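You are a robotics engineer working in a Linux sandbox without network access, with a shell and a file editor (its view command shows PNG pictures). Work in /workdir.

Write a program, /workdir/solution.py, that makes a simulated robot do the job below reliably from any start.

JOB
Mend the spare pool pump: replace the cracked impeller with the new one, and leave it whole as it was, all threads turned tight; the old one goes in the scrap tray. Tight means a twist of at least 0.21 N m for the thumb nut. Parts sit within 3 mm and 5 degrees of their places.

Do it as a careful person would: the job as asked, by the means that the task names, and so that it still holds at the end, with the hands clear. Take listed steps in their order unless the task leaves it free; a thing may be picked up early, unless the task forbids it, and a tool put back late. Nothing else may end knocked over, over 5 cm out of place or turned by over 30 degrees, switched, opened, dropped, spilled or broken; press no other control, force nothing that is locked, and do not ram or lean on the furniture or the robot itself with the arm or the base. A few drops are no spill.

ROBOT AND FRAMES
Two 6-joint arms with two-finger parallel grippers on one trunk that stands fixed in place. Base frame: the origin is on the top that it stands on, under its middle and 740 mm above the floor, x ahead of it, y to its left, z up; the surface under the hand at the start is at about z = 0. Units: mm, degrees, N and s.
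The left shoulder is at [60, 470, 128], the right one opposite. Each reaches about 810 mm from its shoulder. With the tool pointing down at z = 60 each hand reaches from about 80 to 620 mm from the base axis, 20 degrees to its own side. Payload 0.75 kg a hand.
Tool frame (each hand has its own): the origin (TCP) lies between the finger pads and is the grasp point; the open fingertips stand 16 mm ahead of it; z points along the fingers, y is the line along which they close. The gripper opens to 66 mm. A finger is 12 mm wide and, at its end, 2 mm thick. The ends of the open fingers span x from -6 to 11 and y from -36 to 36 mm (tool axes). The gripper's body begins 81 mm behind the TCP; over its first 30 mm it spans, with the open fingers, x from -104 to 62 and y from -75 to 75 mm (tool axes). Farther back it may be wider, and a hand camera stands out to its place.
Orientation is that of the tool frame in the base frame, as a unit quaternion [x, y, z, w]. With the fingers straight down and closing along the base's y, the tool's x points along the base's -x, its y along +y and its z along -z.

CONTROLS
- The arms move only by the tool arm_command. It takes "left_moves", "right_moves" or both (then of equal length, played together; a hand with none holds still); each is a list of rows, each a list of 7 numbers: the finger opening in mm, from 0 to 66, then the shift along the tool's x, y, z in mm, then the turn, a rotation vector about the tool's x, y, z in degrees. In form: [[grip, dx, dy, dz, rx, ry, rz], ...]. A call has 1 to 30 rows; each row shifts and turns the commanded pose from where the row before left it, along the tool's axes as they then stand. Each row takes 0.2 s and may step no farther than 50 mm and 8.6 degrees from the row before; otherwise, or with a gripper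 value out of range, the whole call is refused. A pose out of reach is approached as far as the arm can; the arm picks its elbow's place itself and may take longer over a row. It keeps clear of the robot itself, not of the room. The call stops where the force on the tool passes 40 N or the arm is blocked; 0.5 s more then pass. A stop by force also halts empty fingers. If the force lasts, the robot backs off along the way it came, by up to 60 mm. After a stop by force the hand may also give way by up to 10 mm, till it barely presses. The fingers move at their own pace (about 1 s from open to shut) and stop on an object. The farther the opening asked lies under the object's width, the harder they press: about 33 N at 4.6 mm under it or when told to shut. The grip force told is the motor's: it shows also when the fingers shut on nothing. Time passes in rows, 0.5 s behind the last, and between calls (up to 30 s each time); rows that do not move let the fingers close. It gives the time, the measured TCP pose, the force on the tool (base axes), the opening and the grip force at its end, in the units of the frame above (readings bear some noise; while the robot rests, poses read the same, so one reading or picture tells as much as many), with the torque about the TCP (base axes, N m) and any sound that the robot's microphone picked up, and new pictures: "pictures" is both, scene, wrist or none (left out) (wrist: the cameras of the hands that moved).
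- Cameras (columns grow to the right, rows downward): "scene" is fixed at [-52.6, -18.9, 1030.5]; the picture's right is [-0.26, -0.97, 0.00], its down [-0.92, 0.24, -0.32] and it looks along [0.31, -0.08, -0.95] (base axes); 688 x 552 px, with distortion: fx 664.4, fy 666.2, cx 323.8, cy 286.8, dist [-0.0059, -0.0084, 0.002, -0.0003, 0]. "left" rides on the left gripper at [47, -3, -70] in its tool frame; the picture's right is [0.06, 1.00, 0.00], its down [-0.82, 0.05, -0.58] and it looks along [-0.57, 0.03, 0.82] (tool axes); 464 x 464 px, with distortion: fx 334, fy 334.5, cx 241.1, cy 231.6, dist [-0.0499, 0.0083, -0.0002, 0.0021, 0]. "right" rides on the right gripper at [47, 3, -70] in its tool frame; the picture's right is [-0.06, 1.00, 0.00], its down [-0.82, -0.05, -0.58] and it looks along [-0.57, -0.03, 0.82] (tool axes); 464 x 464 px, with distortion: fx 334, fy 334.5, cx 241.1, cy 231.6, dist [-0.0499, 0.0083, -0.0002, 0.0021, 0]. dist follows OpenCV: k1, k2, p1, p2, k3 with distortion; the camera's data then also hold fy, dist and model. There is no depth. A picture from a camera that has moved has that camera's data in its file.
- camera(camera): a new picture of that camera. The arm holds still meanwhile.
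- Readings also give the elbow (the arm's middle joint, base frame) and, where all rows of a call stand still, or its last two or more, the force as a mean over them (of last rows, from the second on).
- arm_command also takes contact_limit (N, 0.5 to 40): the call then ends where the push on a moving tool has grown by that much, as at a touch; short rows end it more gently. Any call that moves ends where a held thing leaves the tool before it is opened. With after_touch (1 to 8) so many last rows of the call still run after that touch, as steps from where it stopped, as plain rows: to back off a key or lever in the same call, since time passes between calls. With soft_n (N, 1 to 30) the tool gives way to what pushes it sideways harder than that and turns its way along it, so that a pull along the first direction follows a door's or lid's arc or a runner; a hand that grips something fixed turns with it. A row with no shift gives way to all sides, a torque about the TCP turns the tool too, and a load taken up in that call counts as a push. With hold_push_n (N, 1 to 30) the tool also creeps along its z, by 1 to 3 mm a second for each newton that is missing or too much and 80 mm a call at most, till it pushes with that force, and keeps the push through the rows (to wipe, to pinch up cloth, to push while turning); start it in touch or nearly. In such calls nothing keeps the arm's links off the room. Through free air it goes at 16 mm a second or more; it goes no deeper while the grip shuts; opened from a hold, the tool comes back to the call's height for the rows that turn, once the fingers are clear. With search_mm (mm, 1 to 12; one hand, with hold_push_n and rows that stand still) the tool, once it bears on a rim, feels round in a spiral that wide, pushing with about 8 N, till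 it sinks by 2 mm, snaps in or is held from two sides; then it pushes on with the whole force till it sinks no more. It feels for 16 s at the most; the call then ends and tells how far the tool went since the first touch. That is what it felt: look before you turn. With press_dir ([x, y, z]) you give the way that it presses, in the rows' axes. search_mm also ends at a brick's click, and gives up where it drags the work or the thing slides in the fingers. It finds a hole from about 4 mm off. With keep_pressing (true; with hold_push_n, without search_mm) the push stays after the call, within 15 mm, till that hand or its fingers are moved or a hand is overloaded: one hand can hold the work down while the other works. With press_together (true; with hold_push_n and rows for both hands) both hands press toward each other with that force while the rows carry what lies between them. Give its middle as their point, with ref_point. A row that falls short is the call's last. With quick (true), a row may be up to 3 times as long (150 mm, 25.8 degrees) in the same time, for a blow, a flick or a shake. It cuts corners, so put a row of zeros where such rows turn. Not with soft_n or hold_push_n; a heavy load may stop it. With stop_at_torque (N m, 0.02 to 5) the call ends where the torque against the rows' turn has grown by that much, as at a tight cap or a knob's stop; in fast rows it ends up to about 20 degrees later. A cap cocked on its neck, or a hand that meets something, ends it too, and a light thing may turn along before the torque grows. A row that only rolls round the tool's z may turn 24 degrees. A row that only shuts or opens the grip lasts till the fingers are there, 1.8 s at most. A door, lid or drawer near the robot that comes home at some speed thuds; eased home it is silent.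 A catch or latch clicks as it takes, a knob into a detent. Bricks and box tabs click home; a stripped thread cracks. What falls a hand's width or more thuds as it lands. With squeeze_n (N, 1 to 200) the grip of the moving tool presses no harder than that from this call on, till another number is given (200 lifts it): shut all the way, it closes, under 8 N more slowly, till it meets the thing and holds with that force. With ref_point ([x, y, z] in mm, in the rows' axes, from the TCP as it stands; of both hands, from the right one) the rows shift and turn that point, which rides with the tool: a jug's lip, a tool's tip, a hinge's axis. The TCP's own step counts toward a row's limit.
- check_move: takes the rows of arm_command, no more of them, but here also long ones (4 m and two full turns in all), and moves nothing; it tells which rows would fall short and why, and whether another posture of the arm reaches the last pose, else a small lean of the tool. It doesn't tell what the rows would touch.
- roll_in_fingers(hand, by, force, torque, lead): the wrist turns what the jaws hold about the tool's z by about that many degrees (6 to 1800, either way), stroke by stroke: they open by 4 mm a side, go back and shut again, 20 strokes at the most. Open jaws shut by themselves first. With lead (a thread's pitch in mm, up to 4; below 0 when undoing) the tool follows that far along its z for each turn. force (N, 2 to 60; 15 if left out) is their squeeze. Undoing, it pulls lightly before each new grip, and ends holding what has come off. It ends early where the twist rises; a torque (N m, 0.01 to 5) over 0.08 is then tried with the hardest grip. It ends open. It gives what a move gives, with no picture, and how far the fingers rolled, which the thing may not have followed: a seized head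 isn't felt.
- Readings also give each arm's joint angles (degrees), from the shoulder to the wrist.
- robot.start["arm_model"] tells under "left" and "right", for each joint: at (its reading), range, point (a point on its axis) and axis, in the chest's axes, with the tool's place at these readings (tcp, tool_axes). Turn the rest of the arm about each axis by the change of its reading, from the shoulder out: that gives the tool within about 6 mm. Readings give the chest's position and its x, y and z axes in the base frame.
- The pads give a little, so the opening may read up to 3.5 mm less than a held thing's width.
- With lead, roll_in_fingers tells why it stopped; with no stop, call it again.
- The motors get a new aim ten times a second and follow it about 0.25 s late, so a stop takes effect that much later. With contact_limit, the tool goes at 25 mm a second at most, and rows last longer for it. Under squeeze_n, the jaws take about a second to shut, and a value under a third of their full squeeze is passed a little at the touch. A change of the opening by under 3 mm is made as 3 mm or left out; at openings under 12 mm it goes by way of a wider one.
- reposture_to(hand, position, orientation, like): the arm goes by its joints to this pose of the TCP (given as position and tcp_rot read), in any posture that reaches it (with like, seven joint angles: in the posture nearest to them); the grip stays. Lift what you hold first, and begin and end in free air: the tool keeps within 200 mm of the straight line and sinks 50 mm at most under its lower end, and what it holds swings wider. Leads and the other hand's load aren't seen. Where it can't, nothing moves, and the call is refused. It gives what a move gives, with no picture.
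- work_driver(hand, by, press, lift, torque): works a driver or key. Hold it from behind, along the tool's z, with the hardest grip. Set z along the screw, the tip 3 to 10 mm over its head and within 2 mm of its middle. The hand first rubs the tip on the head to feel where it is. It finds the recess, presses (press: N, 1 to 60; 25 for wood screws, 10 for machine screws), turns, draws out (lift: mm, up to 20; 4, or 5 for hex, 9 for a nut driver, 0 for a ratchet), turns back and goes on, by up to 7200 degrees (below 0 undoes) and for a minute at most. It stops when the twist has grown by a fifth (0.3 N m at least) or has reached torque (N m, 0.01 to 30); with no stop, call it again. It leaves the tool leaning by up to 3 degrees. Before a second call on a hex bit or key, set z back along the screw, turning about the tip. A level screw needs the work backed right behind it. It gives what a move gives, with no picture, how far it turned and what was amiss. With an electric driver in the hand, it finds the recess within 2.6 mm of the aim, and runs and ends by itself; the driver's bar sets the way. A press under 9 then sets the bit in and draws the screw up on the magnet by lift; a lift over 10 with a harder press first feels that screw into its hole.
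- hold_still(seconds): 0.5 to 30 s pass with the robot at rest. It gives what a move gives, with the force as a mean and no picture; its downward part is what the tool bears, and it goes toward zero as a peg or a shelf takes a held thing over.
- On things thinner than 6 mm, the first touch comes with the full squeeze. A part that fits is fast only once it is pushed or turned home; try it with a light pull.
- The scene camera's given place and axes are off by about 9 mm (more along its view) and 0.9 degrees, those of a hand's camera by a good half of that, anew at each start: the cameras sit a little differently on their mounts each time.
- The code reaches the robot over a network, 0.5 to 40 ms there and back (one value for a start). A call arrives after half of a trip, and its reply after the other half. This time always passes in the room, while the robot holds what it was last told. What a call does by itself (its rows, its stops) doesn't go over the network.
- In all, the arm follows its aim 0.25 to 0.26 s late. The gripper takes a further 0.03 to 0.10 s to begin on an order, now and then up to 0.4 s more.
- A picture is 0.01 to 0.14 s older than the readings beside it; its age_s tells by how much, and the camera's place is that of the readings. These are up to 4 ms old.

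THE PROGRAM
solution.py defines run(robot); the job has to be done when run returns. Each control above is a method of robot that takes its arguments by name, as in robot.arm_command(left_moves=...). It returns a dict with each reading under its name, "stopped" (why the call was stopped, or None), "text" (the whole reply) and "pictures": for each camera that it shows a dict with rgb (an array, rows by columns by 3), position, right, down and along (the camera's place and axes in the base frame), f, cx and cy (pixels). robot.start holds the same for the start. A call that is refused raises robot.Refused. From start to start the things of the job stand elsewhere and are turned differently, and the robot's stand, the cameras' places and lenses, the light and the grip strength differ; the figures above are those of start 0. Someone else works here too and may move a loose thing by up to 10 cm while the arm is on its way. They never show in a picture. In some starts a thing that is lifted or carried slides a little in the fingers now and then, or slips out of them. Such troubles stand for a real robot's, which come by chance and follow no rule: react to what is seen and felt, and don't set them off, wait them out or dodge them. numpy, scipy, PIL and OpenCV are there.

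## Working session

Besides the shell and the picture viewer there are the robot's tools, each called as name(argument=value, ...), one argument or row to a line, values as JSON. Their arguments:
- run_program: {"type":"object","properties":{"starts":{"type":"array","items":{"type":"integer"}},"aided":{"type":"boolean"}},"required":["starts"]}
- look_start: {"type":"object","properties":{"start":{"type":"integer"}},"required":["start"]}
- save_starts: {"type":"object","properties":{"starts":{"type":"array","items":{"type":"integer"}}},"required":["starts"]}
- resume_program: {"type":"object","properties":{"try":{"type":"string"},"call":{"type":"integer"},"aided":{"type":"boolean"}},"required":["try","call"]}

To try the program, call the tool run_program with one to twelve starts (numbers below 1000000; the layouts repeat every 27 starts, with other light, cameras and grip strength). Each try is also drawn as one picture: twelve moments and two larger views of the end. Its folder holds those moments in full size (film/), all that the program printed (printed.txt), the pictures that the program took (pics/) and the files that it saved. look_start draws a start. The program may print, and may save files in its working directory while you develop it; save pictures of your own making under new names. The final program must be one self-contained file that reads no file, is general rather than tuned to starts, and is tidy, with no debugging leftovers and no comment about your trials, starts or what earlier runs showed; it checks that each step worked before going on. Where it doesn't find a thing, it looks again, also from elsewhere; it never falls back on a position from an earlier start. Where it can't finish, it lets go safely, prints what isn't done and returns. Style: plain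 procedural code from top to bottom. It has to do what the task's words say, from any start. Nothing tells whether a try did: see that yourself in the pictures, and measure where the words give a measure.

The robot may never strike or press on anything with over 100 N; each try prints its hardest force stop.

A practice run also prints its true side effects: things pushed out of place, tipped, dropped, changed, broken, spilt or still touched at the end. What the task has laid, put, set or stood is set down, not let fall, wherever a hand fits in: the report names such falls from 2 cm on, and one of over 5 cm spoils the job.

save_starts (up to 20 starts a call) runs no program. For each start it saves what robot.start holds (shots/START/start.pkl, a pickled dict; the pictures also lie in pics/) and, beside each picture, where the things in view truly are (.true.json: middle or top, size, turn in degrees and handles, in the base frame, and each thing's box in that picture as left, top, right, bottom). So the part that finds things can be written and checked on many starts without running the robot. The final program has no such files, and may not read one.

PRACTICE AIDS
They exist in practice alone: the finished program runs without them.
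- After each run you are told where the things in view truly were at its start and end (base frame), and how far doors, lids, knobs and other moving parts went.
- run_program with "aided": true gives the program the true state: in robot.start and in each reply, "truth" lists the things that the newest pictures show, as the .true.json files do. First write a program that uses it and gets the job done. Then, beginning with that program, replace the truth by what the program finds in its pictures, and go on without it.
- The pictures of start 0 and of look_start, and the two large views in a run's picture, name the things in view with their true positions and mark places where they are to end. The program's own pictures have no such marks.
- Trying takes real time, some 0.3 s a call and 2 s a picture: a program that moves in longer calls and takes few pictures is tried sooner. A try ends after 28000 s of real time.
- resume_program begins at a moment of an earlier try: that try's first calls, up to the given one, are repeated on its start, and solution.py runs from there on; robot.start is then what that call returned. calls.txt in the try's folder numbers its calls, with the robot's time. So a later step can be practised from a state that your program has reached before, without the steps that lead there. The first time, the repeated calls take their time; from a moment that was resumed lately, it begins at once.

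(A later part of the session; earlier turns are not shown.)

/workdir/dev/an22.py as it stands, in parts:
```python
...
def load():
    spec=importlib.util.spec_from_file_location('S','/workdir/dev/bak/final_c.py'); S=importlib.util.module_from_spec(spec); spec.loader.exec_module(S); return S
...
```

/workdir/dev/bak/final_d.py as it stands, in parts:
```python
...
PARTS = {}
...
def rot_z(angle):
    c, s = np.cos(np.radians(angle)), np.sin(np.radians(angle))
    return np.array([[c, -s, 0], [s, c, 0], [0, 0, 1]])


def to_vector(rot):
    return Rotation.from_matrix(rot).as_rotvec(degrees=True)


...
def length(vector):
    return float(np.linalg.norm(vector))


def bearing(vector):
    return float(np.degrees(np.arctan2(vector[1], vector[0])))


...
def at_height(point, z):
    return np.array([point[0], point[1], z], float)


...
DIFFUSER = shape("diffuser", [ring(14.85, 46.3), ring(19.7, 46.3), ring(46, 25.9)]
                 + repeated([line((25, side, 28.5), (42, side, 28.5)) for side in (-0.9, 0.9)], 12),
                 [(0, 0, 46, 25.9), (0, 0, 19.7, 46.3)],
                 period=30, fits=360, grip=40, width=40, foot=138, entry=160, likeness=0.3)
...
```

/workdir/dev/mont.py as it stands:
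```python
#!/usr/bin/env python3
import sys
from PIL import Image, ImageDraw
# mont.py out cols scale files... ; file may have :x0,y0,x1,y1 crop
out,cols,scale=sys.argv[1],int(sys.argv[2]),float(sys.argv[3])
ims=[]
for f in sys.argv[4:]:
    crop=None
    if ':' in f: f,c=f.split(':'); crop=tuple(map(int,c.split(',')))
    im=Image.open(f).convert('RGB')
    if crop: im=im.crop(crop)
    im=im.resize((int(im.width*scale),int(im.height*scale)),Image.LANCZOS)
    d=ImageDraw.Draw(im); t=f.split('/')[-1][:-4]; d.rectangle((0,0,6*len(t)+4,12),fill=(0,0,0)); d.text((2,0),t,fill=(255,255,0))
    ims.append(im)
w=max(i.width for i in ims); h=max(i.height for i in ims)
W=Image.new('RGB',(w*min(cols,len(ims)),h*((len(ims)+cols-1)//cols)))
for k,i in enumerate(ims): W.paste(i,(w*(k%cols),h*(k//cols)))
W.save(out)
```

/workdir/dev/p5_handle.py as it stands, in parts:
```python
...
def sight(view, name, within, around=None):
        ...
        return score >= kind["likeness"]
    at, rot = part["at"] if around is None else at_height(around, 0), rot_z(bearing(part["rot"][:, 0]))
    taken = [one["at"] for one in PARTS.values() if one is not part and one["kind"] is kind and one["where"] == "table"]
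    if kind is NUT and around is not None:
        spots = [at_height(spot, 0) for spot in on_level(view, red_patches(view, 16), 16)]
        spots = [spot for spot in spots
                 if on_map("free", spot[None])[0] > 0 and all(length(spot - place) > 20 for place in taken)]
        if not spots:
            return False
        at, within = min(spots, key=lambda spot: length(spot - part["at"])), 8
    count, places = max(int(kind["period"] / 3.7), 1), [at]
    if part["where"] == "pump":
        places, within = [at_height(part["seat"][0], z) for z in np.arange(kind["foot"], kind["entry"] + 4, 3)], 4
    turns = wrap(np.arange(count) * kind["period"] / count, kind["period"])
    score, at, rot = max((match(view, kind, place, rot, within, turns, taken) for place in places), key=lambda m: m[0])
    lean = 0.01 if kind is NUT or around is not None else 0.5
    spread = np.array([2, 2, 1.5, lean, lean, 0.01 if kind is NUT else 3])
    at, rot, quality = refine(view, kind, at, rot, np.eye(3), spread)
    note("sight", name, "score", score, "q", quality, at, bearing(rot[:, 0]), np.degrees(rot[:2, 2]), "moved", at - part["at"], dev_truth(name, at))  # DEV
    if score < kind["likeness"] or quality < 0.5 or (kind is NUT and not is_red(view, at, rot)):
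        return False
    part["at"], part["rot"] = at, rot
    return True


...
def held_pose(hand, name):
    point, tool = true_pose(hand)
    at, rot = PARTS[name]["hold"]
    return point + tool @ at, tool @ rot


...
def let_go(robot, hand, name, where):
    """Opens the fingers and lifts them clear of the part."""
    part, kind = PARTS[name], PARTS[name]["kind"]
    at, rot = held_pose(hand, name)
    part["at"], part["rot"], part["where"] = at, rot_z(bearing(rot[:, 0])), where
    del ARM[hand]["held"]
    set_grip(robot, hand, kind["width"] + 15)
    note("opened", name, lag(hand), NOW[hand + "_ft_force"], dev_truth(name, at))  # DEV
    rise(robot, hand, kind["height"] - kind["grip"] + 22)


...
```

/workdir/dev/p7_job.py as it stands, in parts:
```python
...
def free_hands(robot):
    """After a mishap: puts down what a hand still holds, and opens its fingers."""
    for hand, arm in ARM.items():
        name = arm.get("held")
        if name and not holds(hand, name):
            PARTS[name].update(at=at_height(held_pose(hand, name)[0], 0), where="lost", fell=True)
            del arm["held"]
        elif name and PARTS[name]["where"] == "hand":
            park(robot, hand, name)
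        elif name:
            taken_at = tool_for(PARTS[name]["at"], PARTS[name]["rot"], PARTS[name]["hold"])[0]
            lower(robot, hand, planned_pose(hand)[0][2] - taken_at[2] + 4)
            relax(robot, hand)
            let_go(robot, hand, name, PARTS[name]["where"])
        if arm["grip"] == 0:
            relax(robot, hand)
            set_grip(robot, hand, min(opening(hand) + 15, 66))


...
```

View /workdir/pics/m.png

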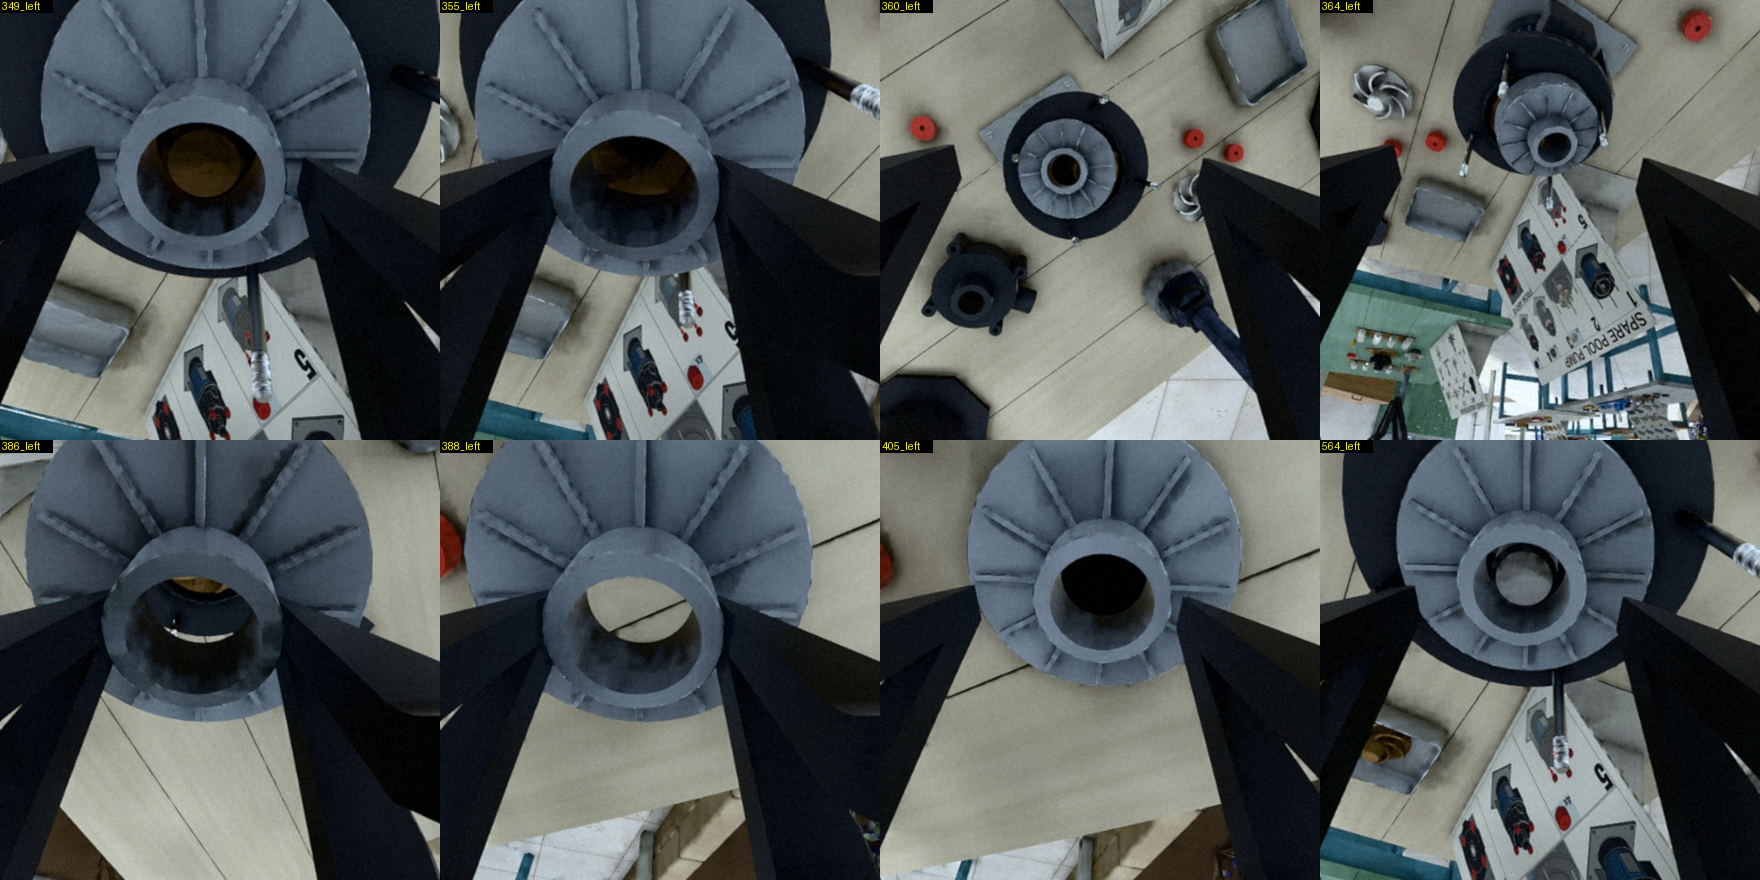

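```bash
cd /workdir/runs; for s in 111 117 116; do echo $s; python3 - $s <<'E'
import glob,json,os,sys
import numpy as np
fs=sorted([f for f in glob.glob('074_start%s/pics/*.json'%sys.argv[1]) if 'scene' not in f],key=lambda f:int(os.path.basename(f).split('_')[0]))
lo,hi={'111':(370,560),'117':(690,1000),'116':(780,1080)}[sys.argv[1]]
print(' ; '.join('%s %s'%(os.path.basename(f)[:-5],np.round(json.load(open(f))['position']).astype(int)) for f in fs if lo<int(os.path.basename(f).split('_')[0])<hi))
E
done
```

```text
111
372_left [316 137 244] ; 375_left [315 138 271] ; 378_left [ 91 -47 137] ; 389_left [ 92 -47 122] ; 392_left [329 395 142] ; 410_left [329 395 130] ; 415_right [ 282 -306  400] ; 419_left [328 396 130] ; 424_left [330 395 101] ; 429_left [329 396 113] ; 432_left [117  -5 144] ; 450_left [117  -6 127] ; 453_right [113  -7 124] ; 457_right [114 -12  97] ; 463_right [114 -14 102] ; 469_right [ 285 -310  402] ; 474_left [140 105 400] ; 478_right [ 85   5 127] ; 484_right [84  6 95] ; 490_right [ 84   3 102] ; 492_right [ 306 -290  137] ; 508_right [ 301 -289  125] ; 510_right [ 286 -307  398] ; 515_left [217  21 127] ; 518_left [216  21 101] ; 524_left [215  23 110] ; 526_left [314 135 274] ; 546_left [313 135 271] ; 548_left [446 354 147] ; 553_left [450 354 118] ; 556_left [450 355 128] ; 558_left [316 132 287]
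117
729_left [274 110 311] ; 732_right [ 209 -198   91] ; 737_right [ 210 -194   67] ; 741_right [ 211 -196   81] ; 744_right [409 -85 290] ; 753_right [405 -84 275] ; 786_right [405 -83 276] ; 811_right [353 -67 291] ; 815_right [353 -66 266] ; 989_right [330 -38 287] ; 991_right [355 -67 284] ; 995_right [353 -67 261]
116
837_left [388  85 281] ; 839_left [210 208 119] ; 842_left [211 208  93] ; 846_left [210 212 105] ; 850_left [443  69 303] ; 860_left [443  67 291] ; 891_left [441  66 294] ; 927_left [444  69 293] ; 961_left [441  67 293] ; 994_left [444  66 294] ; 997_left [372 284 133] ; 1015_left [371 284 119] ; 1017_left [372 283 119] ; 1020_left [372 283  94] ; 1023_left [371 284 105] ; 1026_left [442  70 304] ; 1042_left [393 147 315] ; 1045_left [396 145 288]
```

```bash
cd /workdir/runs; A=074_start111/pics; B=074_start117/pics; python3 /workdir/dev/mont.py /workdir/pics/m.png 6 0.62 $A/375_left.png $A/378_left.png $A/389_left.png $A/392_left.png $A/463_right.png $A/469_right.png $A/474_left.png $A/508_right.png $B/786_right.png $B/811_right.png $B/815_right.png $B/989_right.png $B/991_right.png $B/995_right.png; ls $B | sort -n | awk -F_ '$1>995' | grep png | head -3; sed -n 380,392p 074_start111/calls.txt | tr '\n' ';'
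```

```text
1014_right.png
1017_left.png
1020_left.png
380 764.8 s arm_command;381 765.5 s arm_command;382 766.4 s arm_command;383 767.3 s arm_command;384 768.2 s arm_command;385 769.2 s arm_command;386 770.1 s arm_command;387 771.0 s arm_command;388 772.0 s arm_command;389 772.9 s arm_command;390 773.8 s arm_command;391 774.8 s arm_command;392 775.7 s arm_command;
```

View /workdir/pics/m.png

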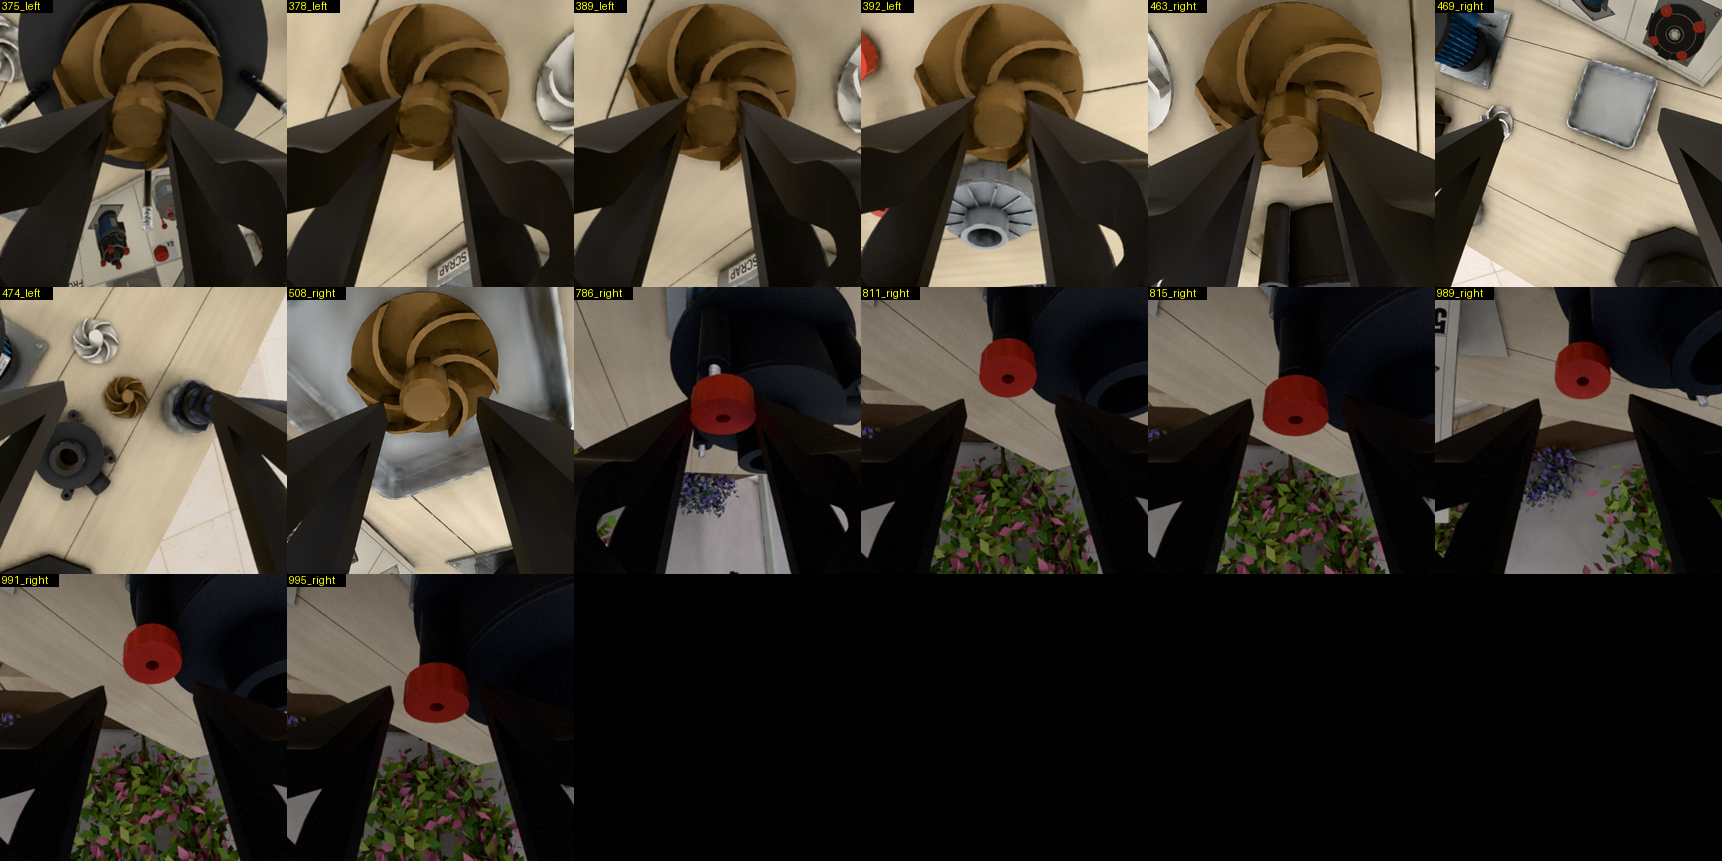

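```bash
cd /workdir; cat > solution.py <<'E'
def run(robot):
    print(robot.start["text"])
    robot.camera(camera="scene")
    robot.camera(camera="right")
    print(robot.hold_still(seconds=1)["text"])
E
python3 - <<'E'
import glob,json,os
import numpy as np
fs=sorted([f for f in glob.glob('/workdir/runs/070_start102/pics/*.json') if 'scene' not in f],key=lambda f:int(os.path.basename(f).split('_')[0]))
print(' ; '.join('%s %s'%(os.path.basename(f)[:-5],np.round(json.load(open(f))['position']).astype(int)) for f in fs if 385<int(os.path.basename(f).split('_')[0])<430))
E
```

```text
388_left [252  69 243] ; 391_left [250  71 274] ; 393_left [ 83 -25 142] ; 404_left [ 85 -28 127] ; 407_left [436 256 151] ; 426_left [429 259 139]
```

resume_program(
  try="074_start111",
  call=388,
)

```text
start 111: the program ran to its end; ended at 774 s after 3 calls; force stops 0; side effects: spare impeller old is still touched; picture: runs/075_start111/film.png
truly, at the start (base frame, mm): new impeller middle [212.0, -18.0, 16.0], turned 155.0 degrees; pump diffuser middle [348.0, 106.0, 161.0], turned -90.0 degrees; pump housing middle [334.0, 106.0, 181.0], turned -90.0 degrees; thumb nut middle [303.0, 152.0, 202.0], turned -90.0 degrees; thumb nut middle [394.0, 152.0, 202.0], turned -90.0 degrees; thumb nut middle [303.0, 61.0, 202.0], turned -90.0 degrees; thumb nut middle [394.0, 61.0, 202.0], turned -90.0 degrees; spare scrap top [328.0, -244.0, 4.0], turned -90.0 degrees; scrap tray middle [328.0, -244.0, 15.0], turned -90.0 degrees; leaflet middle [549.0, -198.0, 133.0], turned -103.0 degrees
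truly, at the end (base frame, mm): new impeller middle [212.0, -18.0, 16.0], turned 155.0 degrees; pump diffuser middle [493.0, 347.0, 23.0], turned -55.0 degrees; pump housing middle [138.0, 182.0, 43.0], turned -112.0 degrees; thumb nut middle [472.0, 247.0, 10.0], turned -77.0 degrees; thumb nut middle [412.0, 289.0, 10.0], turned 170.0 degrees; thumb nut middle [272.0, 298.0, 10.0], turned -87.0 degrees; thumb nut middle [342.0, 299.0, 10.0], turned -17.0 degrees; cracked impeller middle [131.0, 36.0, 35.0], turned 31.0 degrees; spare scrap top [328.0, -244.0, 4.0], turned -90.0 degrees; scrap tray middle [328.0, -244.0, 15.0], turned -90.0 degrees; leaflet middle [549.0, -198.0, 133.0], turned -103.0 degrees
time: 772.0
left_position: [128.8, 37.5, 49.3]
left_tcp_rot: [-0.581, 0.813, 0.0, -0.014]
left_ft_force: [1.1, -1.7, 2.9]
left_torque: [0.09, -0.04, -0.09]
left_grip_width: 21.7
left_grip_force: 32.5
left_joint angles: [80.3, 22.0, 0.0, 94.8, 1.7, 62.6, 150.5]
left_elbow: [88.0, 305.2, 384.1]
right_position: [293.9, -472.8, 328.3]
right_tcp_rot: [0.022, 1.0, -0.009, -0.018]
right_ft_force: [-1.6, 0.4, -1.6]
right_torque: [-0.02, 0.0, 0.06]
right_grip_width: 65.9
right_grip_force: 0.0
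right_joint angles: [0.2, -19.3, 0.0, 90.4, -1.1, 111.0, 2.3]
right_elbow: [17.0, -470.0, 431.0]
left joints allow a turn about the tool's z of: [320.0, -20.0]
chest position: [0.1, 0.0, 128.1]
chest axes: [[1.0, 0.0, 0.0], [0.0, 1.0, 0.0], [0.0, 0.0, 1.0]]
time: 773.6
left_position: [128.7, 37.7, 48.9]
left_tcp_rot: [-0.581, 0.813, 0.0, -0.014]
left_ft_force: [0.4, -1.3, 2.4]
left_mean force: [0.71, -0.81, 2.73]
left_torque: [0.14, -0.01, -0.13]
left_grip_width: 21.7
left_grip_force: 33.1
left_joint angles: [80.3, 22.0, 0.0, 94.8, 1.7, 62.6, 150.6]
left_elbow: [88.0, 305.2, 384.1]
right_position: [293.9, -472.9, 328.3]
right_tcp_rot: [0.022, 1.0, -0.009, -0.018]
right_ft_force: [-0.9, 0.0, -1.1]
right_mean force: [-1.38, 0.34, -1.23]
right_torque: [0.0, -0.03, 0.07]
right_grip_width: 65.9
right_grip_force: 0.0
right_joint angles: [0.2, -19.3, 0.0, 90.4, -1.1, 111.0, 2.3]
right_elbow: [17.0, -470.0, 431.0]
chest position: [0.1, 0.0, 128.1]
chest axes: [[1.0, 0.0, 0.0], [0.0, 1.0, 0.0], [0.0, 0.0, 1.0]]
```

```bash
cd /workdir; cp dev/bak/final_d.py solution.py; ls runs | tail -3; ls runs/$(ls runs | tail -1)/pics | tail
```

```text
074_start118
074_start119
075_start111
441_scene.json
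441_scene.png
442_right.json
442_right.png
```

```bash
cd /workdir/runs; ls 074_start111/pics/*.png | sed 's/.*\///' | sort -n | awk -F_ '$1>0 && $1<=441' | cat -n | tail -14; sed -n 322,352p 074_start111/calls.txt | tr '\n' ';'; wc -l 074_start111/calls.txt; ls 074_start111/pics/*.png | sed 's/.*\///' | sort -n | tail -1;  ls 074_start111/pics/*.png | wc -l
```

```text
    53	348_left.png
    54	366_left.png
    55	368_left.png
    56	372_left.png
    57	375_left.png
    58	378_left.png
    59	389_left.png
    60	392_left.png
    61	410_left.png
    62	415_right.png
    63	419_left.png
    64	424_left.png
    65	429_left.png
    66	432_left.png
322 678.1 s arm_command;323 679.9 s arm_command;324 680.6 s arm_command;325 681.8 s arm_command;326 684.0 s arm_command;327 684.7 s arm_command;328 689.2 s arm_command;329 689.9 s arm_command;330 690.9 s arm_command;331 691.9 s arm_command;332 692.8 s arm_command;333 693.7 s arm_command;334 694.7 s arm_command;335 695.6 s arm_command;336 696.5 s arm_command;337 697.5 s arm_command;338 698.4 s arm_command;339 699.3 s arm_command;340 700.0 s arm_command;341 704.1 s arm_command;342 708.0 s arm_command;343 708.8 s arm_command;344 709.6 s arm_command;345 710.5 s arm_command;346 711.5 s arm_command;347 712.4 s arm_command;348 713.3 s arm_command;349 714.3 s arm_command;350 715.2 s arm_command;351 716.1 s arm_command;352 717.1 s arm_command;985 074_start111/calls.txt
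1049_left.png
125
```

```bash
cd /workdir; cat > solution.py <<'E'
def run(robot):
    print(robot.start["text"])
    robot.camera(camera="scene")
    robot.camera(camera="right")
    print(robot.check_move(left_moves=[[0, 0, 0, 10, 0, 0, 0]] * 3)["text"])
    print(robot.hold_still(seconds=1)["text"])
E
```

```text
(no output)
```

resume_program(
  try="074_start111",
  call=339,
)

```text
start 111: the program ran to its end; ended at 701 s after 4 calls; force stops 0; side effects: spare impeller old is still touched; picture: runs/076_start111/film.png
truly, at the start (base frame, mm): new impeller middle [212.0, -18.0, 16.0], turned 155.0 degrees; pump diffuser middle [348.0, 106.0, 161.0], turned -90.0 degrees; pump housing middle [334.0, 106.0, 181.0], turned -90.0 degrees; thumb nut middle [303.0, 152.0, 202.0], turned -90.0 degrees; thumb nut middle [394.0, 152.0, 202.0], turned -90.0 degrees; thumb nut middle [303.0, 61.0, 202.0], turned -90.0 degrees; thumb nut middle [394.0, 61.0, 202.0], turned -90.0 degrees; spare scrap top [328.0, -244.0, 4.0], turned -90.0 degrees; scrap tray middle [328.0, -244.0, 15.0], turned -90.0 degrees; leaflet middle [549.0, -198.0, 133.0], turned -103.0 degrees
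truly, at the end (base frame, mm): new impeller middle [212.0, -18.0, 16.0], turned 155.0 degrees; pump diffuser middle [493.0, 347.0, 23.0], turned -55.0 degrees; pump housing middle [138.0, 182.0, 43.0], turned -112.0 degrees; thumb nut middle [472.0, 247.0, 10.0], turned -77.0 degrees; thumb nut middle [412.0, 289.0, 10.0], turned 170.0 degrees; thumb nut middle [272.0, 298.0, 10.0], turned -87.0 degrees; thumb nut middle [342.0, 299.0, 10.0], turned -17.0 degrees; cracked impeller middle [121.0, -84.0, 39.0], turned -97.0 degrees; spare scrap top [328.0, -244.0, 4.0], turned -90.0 degrees; scrap tray middle [328.0, -244.0, 15.0], turned -90.0 degrees; leaflet middle [549.0, -198.0, 133.0], turned -103.0 degrees
time: 699.3
left_position: [118.9, -88.4, 53.0]
left_tcp_rot: [0.485, 0.874, -0.022, 0.004]
left_ft_force: [0.8, -2.1, 2.9]
left_torque: [0.1, -0.05, 0.02]
left_grip_width: 21.7
left_grip_force: 32.5
left_joint angles: [83.6, 45.7, 0.0, 52.3, 1.1, 79.7, 25.4]
left_elbow: [89.0, 215.2, 295.1]
right_position: [295.2, -473.0, 327.0]
right_tcp_rot: [0.025, 0.999, -0.009, -0.018]
right_ft_force: [-0.2, 0.2, -0.4]
right_torque: [-0.01, 0.03, 0.0]
right_grip_width: 65.9
right_grip_force: 0.0
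right_joint angles: [0.1, -19.1, 0.0, 90.5, -1.0, 110.7, 2.6]
right_elbow: [18.0, -470.0, 431.0]
left joints allow a turn about the tool's z of: [200.0, -150.0]
chest position: [0.1, 0.0, 128.1]
chest axes: [[1.0, 0.0, 0.0], [0.0, 1.0, 0.0], [0.0, 0.0, 1.0]]
every row is in reach
time: 701.0
left_position: [118.9, -88.2, 52.5]
left_tcp_rot: [0.485, 0.874, -0.021, 0.004]
left_ft_force: [1.1, -1.0, 2.5]
left_mean force: [0.29, -1.08, 2.56]
left_torque: [0.13, -0.02, 0.0]
left_grip_width: 21.7
left_grip_force: 33.0
left_joint angles: [83.6, 45.8, 0.0, 52.4, 1.1, 79.7, 25.4]
left_elbow: [89.0, 215.2, 295.1]
right_position: [295.2, -473.0, 327.0]
right_tcp_rot: [0.025, 0.999, -0.009, -0.018]
right_ft_force: [-0.3, 0.5, -0.4]
right_mean force: [0.05, 0.02, 0.07]
right_torque: [0.0, 0.01, 0.02]
right_grip_width: 65.9
right_grip_force: 0.2
right_joint angles: [0.1, -19.1, 0.0, 90.5, -1.0, 110.7, 2.6]
right_elbow: [18.0, -470.0, 431.0]
chest position: [0.1, 0.0, 128.1]
chest axes: [[1.0, 0.0, 0.0], [0.0, 1.0, 0.0], [0.0, 0.0, 1.0]]
```

```bash
cd /workdir; cp dev/bak/final_d.py solution.py; ls runs | tail -1; ls runs/$(ls runs | tail -1)/pics runs/$(ls runs | tail -1)/film | tail -30
```

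```text
076_start111
runs/076_start111/film:
00_0s.png
01_26s.png
02_66s.png
03_91s.png
04_137s.png
05_172s.png
06_242s.png
07_302s.png
08_424s.png
09_530s.png
10_689s.png
11_701s.png

runs/076_start111/pics:
390_scene.json
390_scene.png
391_right.json
391_right.png
```

```bash
cd /workdir; python3 dev/mont.py pics/m.png 3 1.0 runs/076_start111/pics/390_scene.png runs/076_start111/pics/391_right.png runs/076_start111/film/11_701s.png; cat > solution.py <<'E'
def run(robot):
    for i in range(9):
        r = robot.arm_command(left_moves=[[0, 0, 0, 3, 0, 0, 0]])
        print(r["left_position"], r["left_ft_force"], r["left_torque"], r["left_joint angles"], r["stopped"],
              [l for l in r["text"].split("\n") if not l.startswith(("time", "left", "right", "chest"))])
E
```

```text
(no output)
```

resume_program(
  try="074_start111",
  call=339,
)

```text
start 111: the program ran to its end; ended at 706 s after 9 calls; force stops 0; side effects: spare impeller old is still touched; picture: runs/077_start111/film.png
truly, at the start (base frame, mm): new impeller middle [212.0, -18.0, 16.0], turned 155.0 degrees; pump diffuser middle [348.0, 106.0, 161.0], turned -90.0 degrees; pump housing middle [334.0, 106.0, 181.0], turned -90.0 degrees; thumb nut middle [303.0, 152.0, 202.0], turned -90.0 degrees; thumb nut middle [394.0, 152.0, 202.0], turned -90.0 degrees; thumb nut middle [303.0, 61.0, 202.0], turned -90.0 degrees; thumb nut middle [394.0, 61.0, 202.0], turned -90.0 degrees; spare scrap top [328.0, -244.0, 4.0], turned -90.0 degrees; scrap tray middle [328.0, -244.0, 15.0], turned -90.0 degrees; leaflet middle [549.0, -198.0, 133.0], turned -103.0 degrees
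truly, at the end (base frame, mm): new impeller middle [212.0, -18.0, 16.0], turned 155.0 degrees; pump diffuser middle [493.0, 347.0, 23.0], turned -55.0 degrees; pump housing middle [138.0, 182.0, 43.0], turned -112.0 degrees; thumb nut middle [472.0, 247.0, 10.0], turned -77.0 degrees; thumb nut middle [412.0, 289.0, 10.0], turned 170.0 degrees; thumb nut middle [272.0, 298.0, 10.0], turned -87.0 degrees; thumb nut middle [342.0, 299.0, 10.0], turned -17.0 degrees; cracked impeller middle [121.0, -85.0, 16.0], turned -98.0 degrees; spare scrap top [328.0, -244.0, 4.0], turned -90.0 degrees; scrap tray middle [328.0, -244.0, 15.0], turned -90.0 degrees; leaflet middle [549.0, -198.0, 133.0], turned -103.0 degrees
[119.0, -88.9, 49.7] [0.2, -1.2, 2.4] [0.17, -0.04, -0.01] [83.6, 46.1, 0.0, 52.3, 1.1, 79.4, 25.4] None []
[118.8, -87.9, 45.9] [0.4, -1.8, 2.0] [0.14, -0.06, -0.03] [83.6, 46.1, 0.0, 53.0, 1.1, 78.8, 25.4] None []
[118.7, -87.7, 43.1] [0.5, -1.4, 2.7] [0.09, -0.07, 0.03] [83.6, 46.2, 0.0, 53.4, 1.1, 78.3, 25.4] None []
[118.8, -88.7, 41.1] [0.6, -1.5, 3.5] [0.15, -0.07, 0.01] [83.6, 46.3, 0.0, 53.5, 1.1, 77.9, 25.4] None []
[118.8, -88.5, 37.8] [0.4, -1.4, 2.6] [0.16, -0.06, -0.02] [83.6, 46.5, 0.0, 53.9, 1.1, 77.4, 25.4] None []
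[118.8, -88.0, 35.2] [0.7, -1.9, 3.2] [0.11, -0.06, 0.0] [83.6, 46.6, 0.0, 54.2, 1.1, 77.0, 25.4] None []
[118.6, -88.1, 30.8] [0.5, 2.7, 1.0] [0.15, -0.03, -0.01] [83.6, 47.0, 0.0, 54.3, 1.1, 76.8, 25.4] None []
[118.6, -89.0, 29.9] [0.9, -6.2, 6.5] [0.33, -0.12, 0.04] [83.6, 47.0, 0.0, 54.4, 1.1, 76.3, 25.4] None []
[118.7, -89.4, 29.9] [-0.1, -0.2, 8.6] [0.42, -0.15, 0.09] [83.6, 47.0, 0.0, 54.4, 1.1, 76.2, 25.4] None []
```

```bash
cd /workdir; cp dev/bak/final_d.py solution.py
```

```text
(no output)
```

View /workdir/pics/m.png

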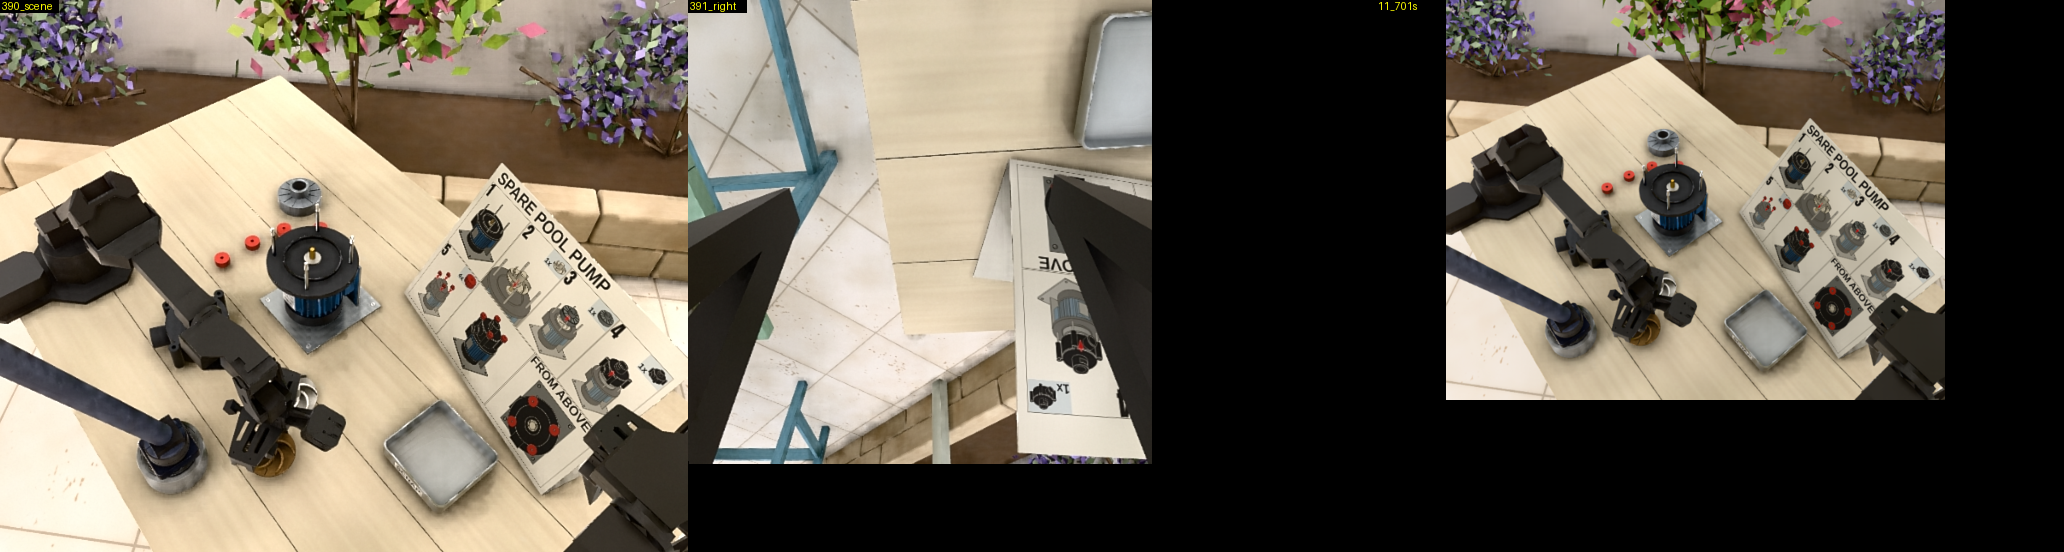

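```bash
cd /workdir/dev; python3 - <<'E'
s=open('p7_job.py').read()
old='''            PARTS[name].update(at=at_height(held_pose(hand, name)[0], 0), where="lost", fell=True)
'''
new='''            at, rot = held_pose(hand, name)
            PARTS[name].update(at=at_height(at, 0), rot=rot_z(bearing(rot[:, 0])), where="lost", fell=True)
'''
assert s.count(old)==1; open('p7_job.py','w').write(s.replace(old,new))
s=open('p5_handle.py').read()
old='''        return False
    part["at"], part["rot"] = at, rot
    return True


def unhook'''
new='''        return False
    if part["kind"] is DIFFUSER:
        alike = [rot @ rot_z(turn) for turn in range(0, 360, DIFFUSER["period"])]
        rot = min(alike, key=lambda one: length(to_vector(one.T @ part["rot"])))
    part["at"], part["rot"] = at, rot
    return True


def unhook'''
assert s.count(old)==1; open('p5_handle.py','w').write(s.replace(old,new))
E
./final.py; diff bak/final_d.py ../solution.py; cp ../solution.py bak/final_e.py
```

```text
unused: ['run']
undefined: set()
unused locals match {'score'}
1690 lines; longest 120 False False
1291a1292,1294
>     if part["kind"] is DIFFUSER:
>         alike = [rot @ rot_z(turn) for turn in range(0, 360, DIFFUSER["period"])]
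>         rot = min(alike, key=lambda one: length(to_vector(one.T @ part["rot"])))
1630c1633,1634
<             PARTS[name].update(at=at_height(held_pose(hand, name)[0], 0), where="lost", fell=True)
---
>             at, rot = held_pose(hand, name)
>             PARTS[name].update(at=at_height(at, 0), rot=rot_z(bearing(rot[:, 0])), where="lost", fell=True)
```

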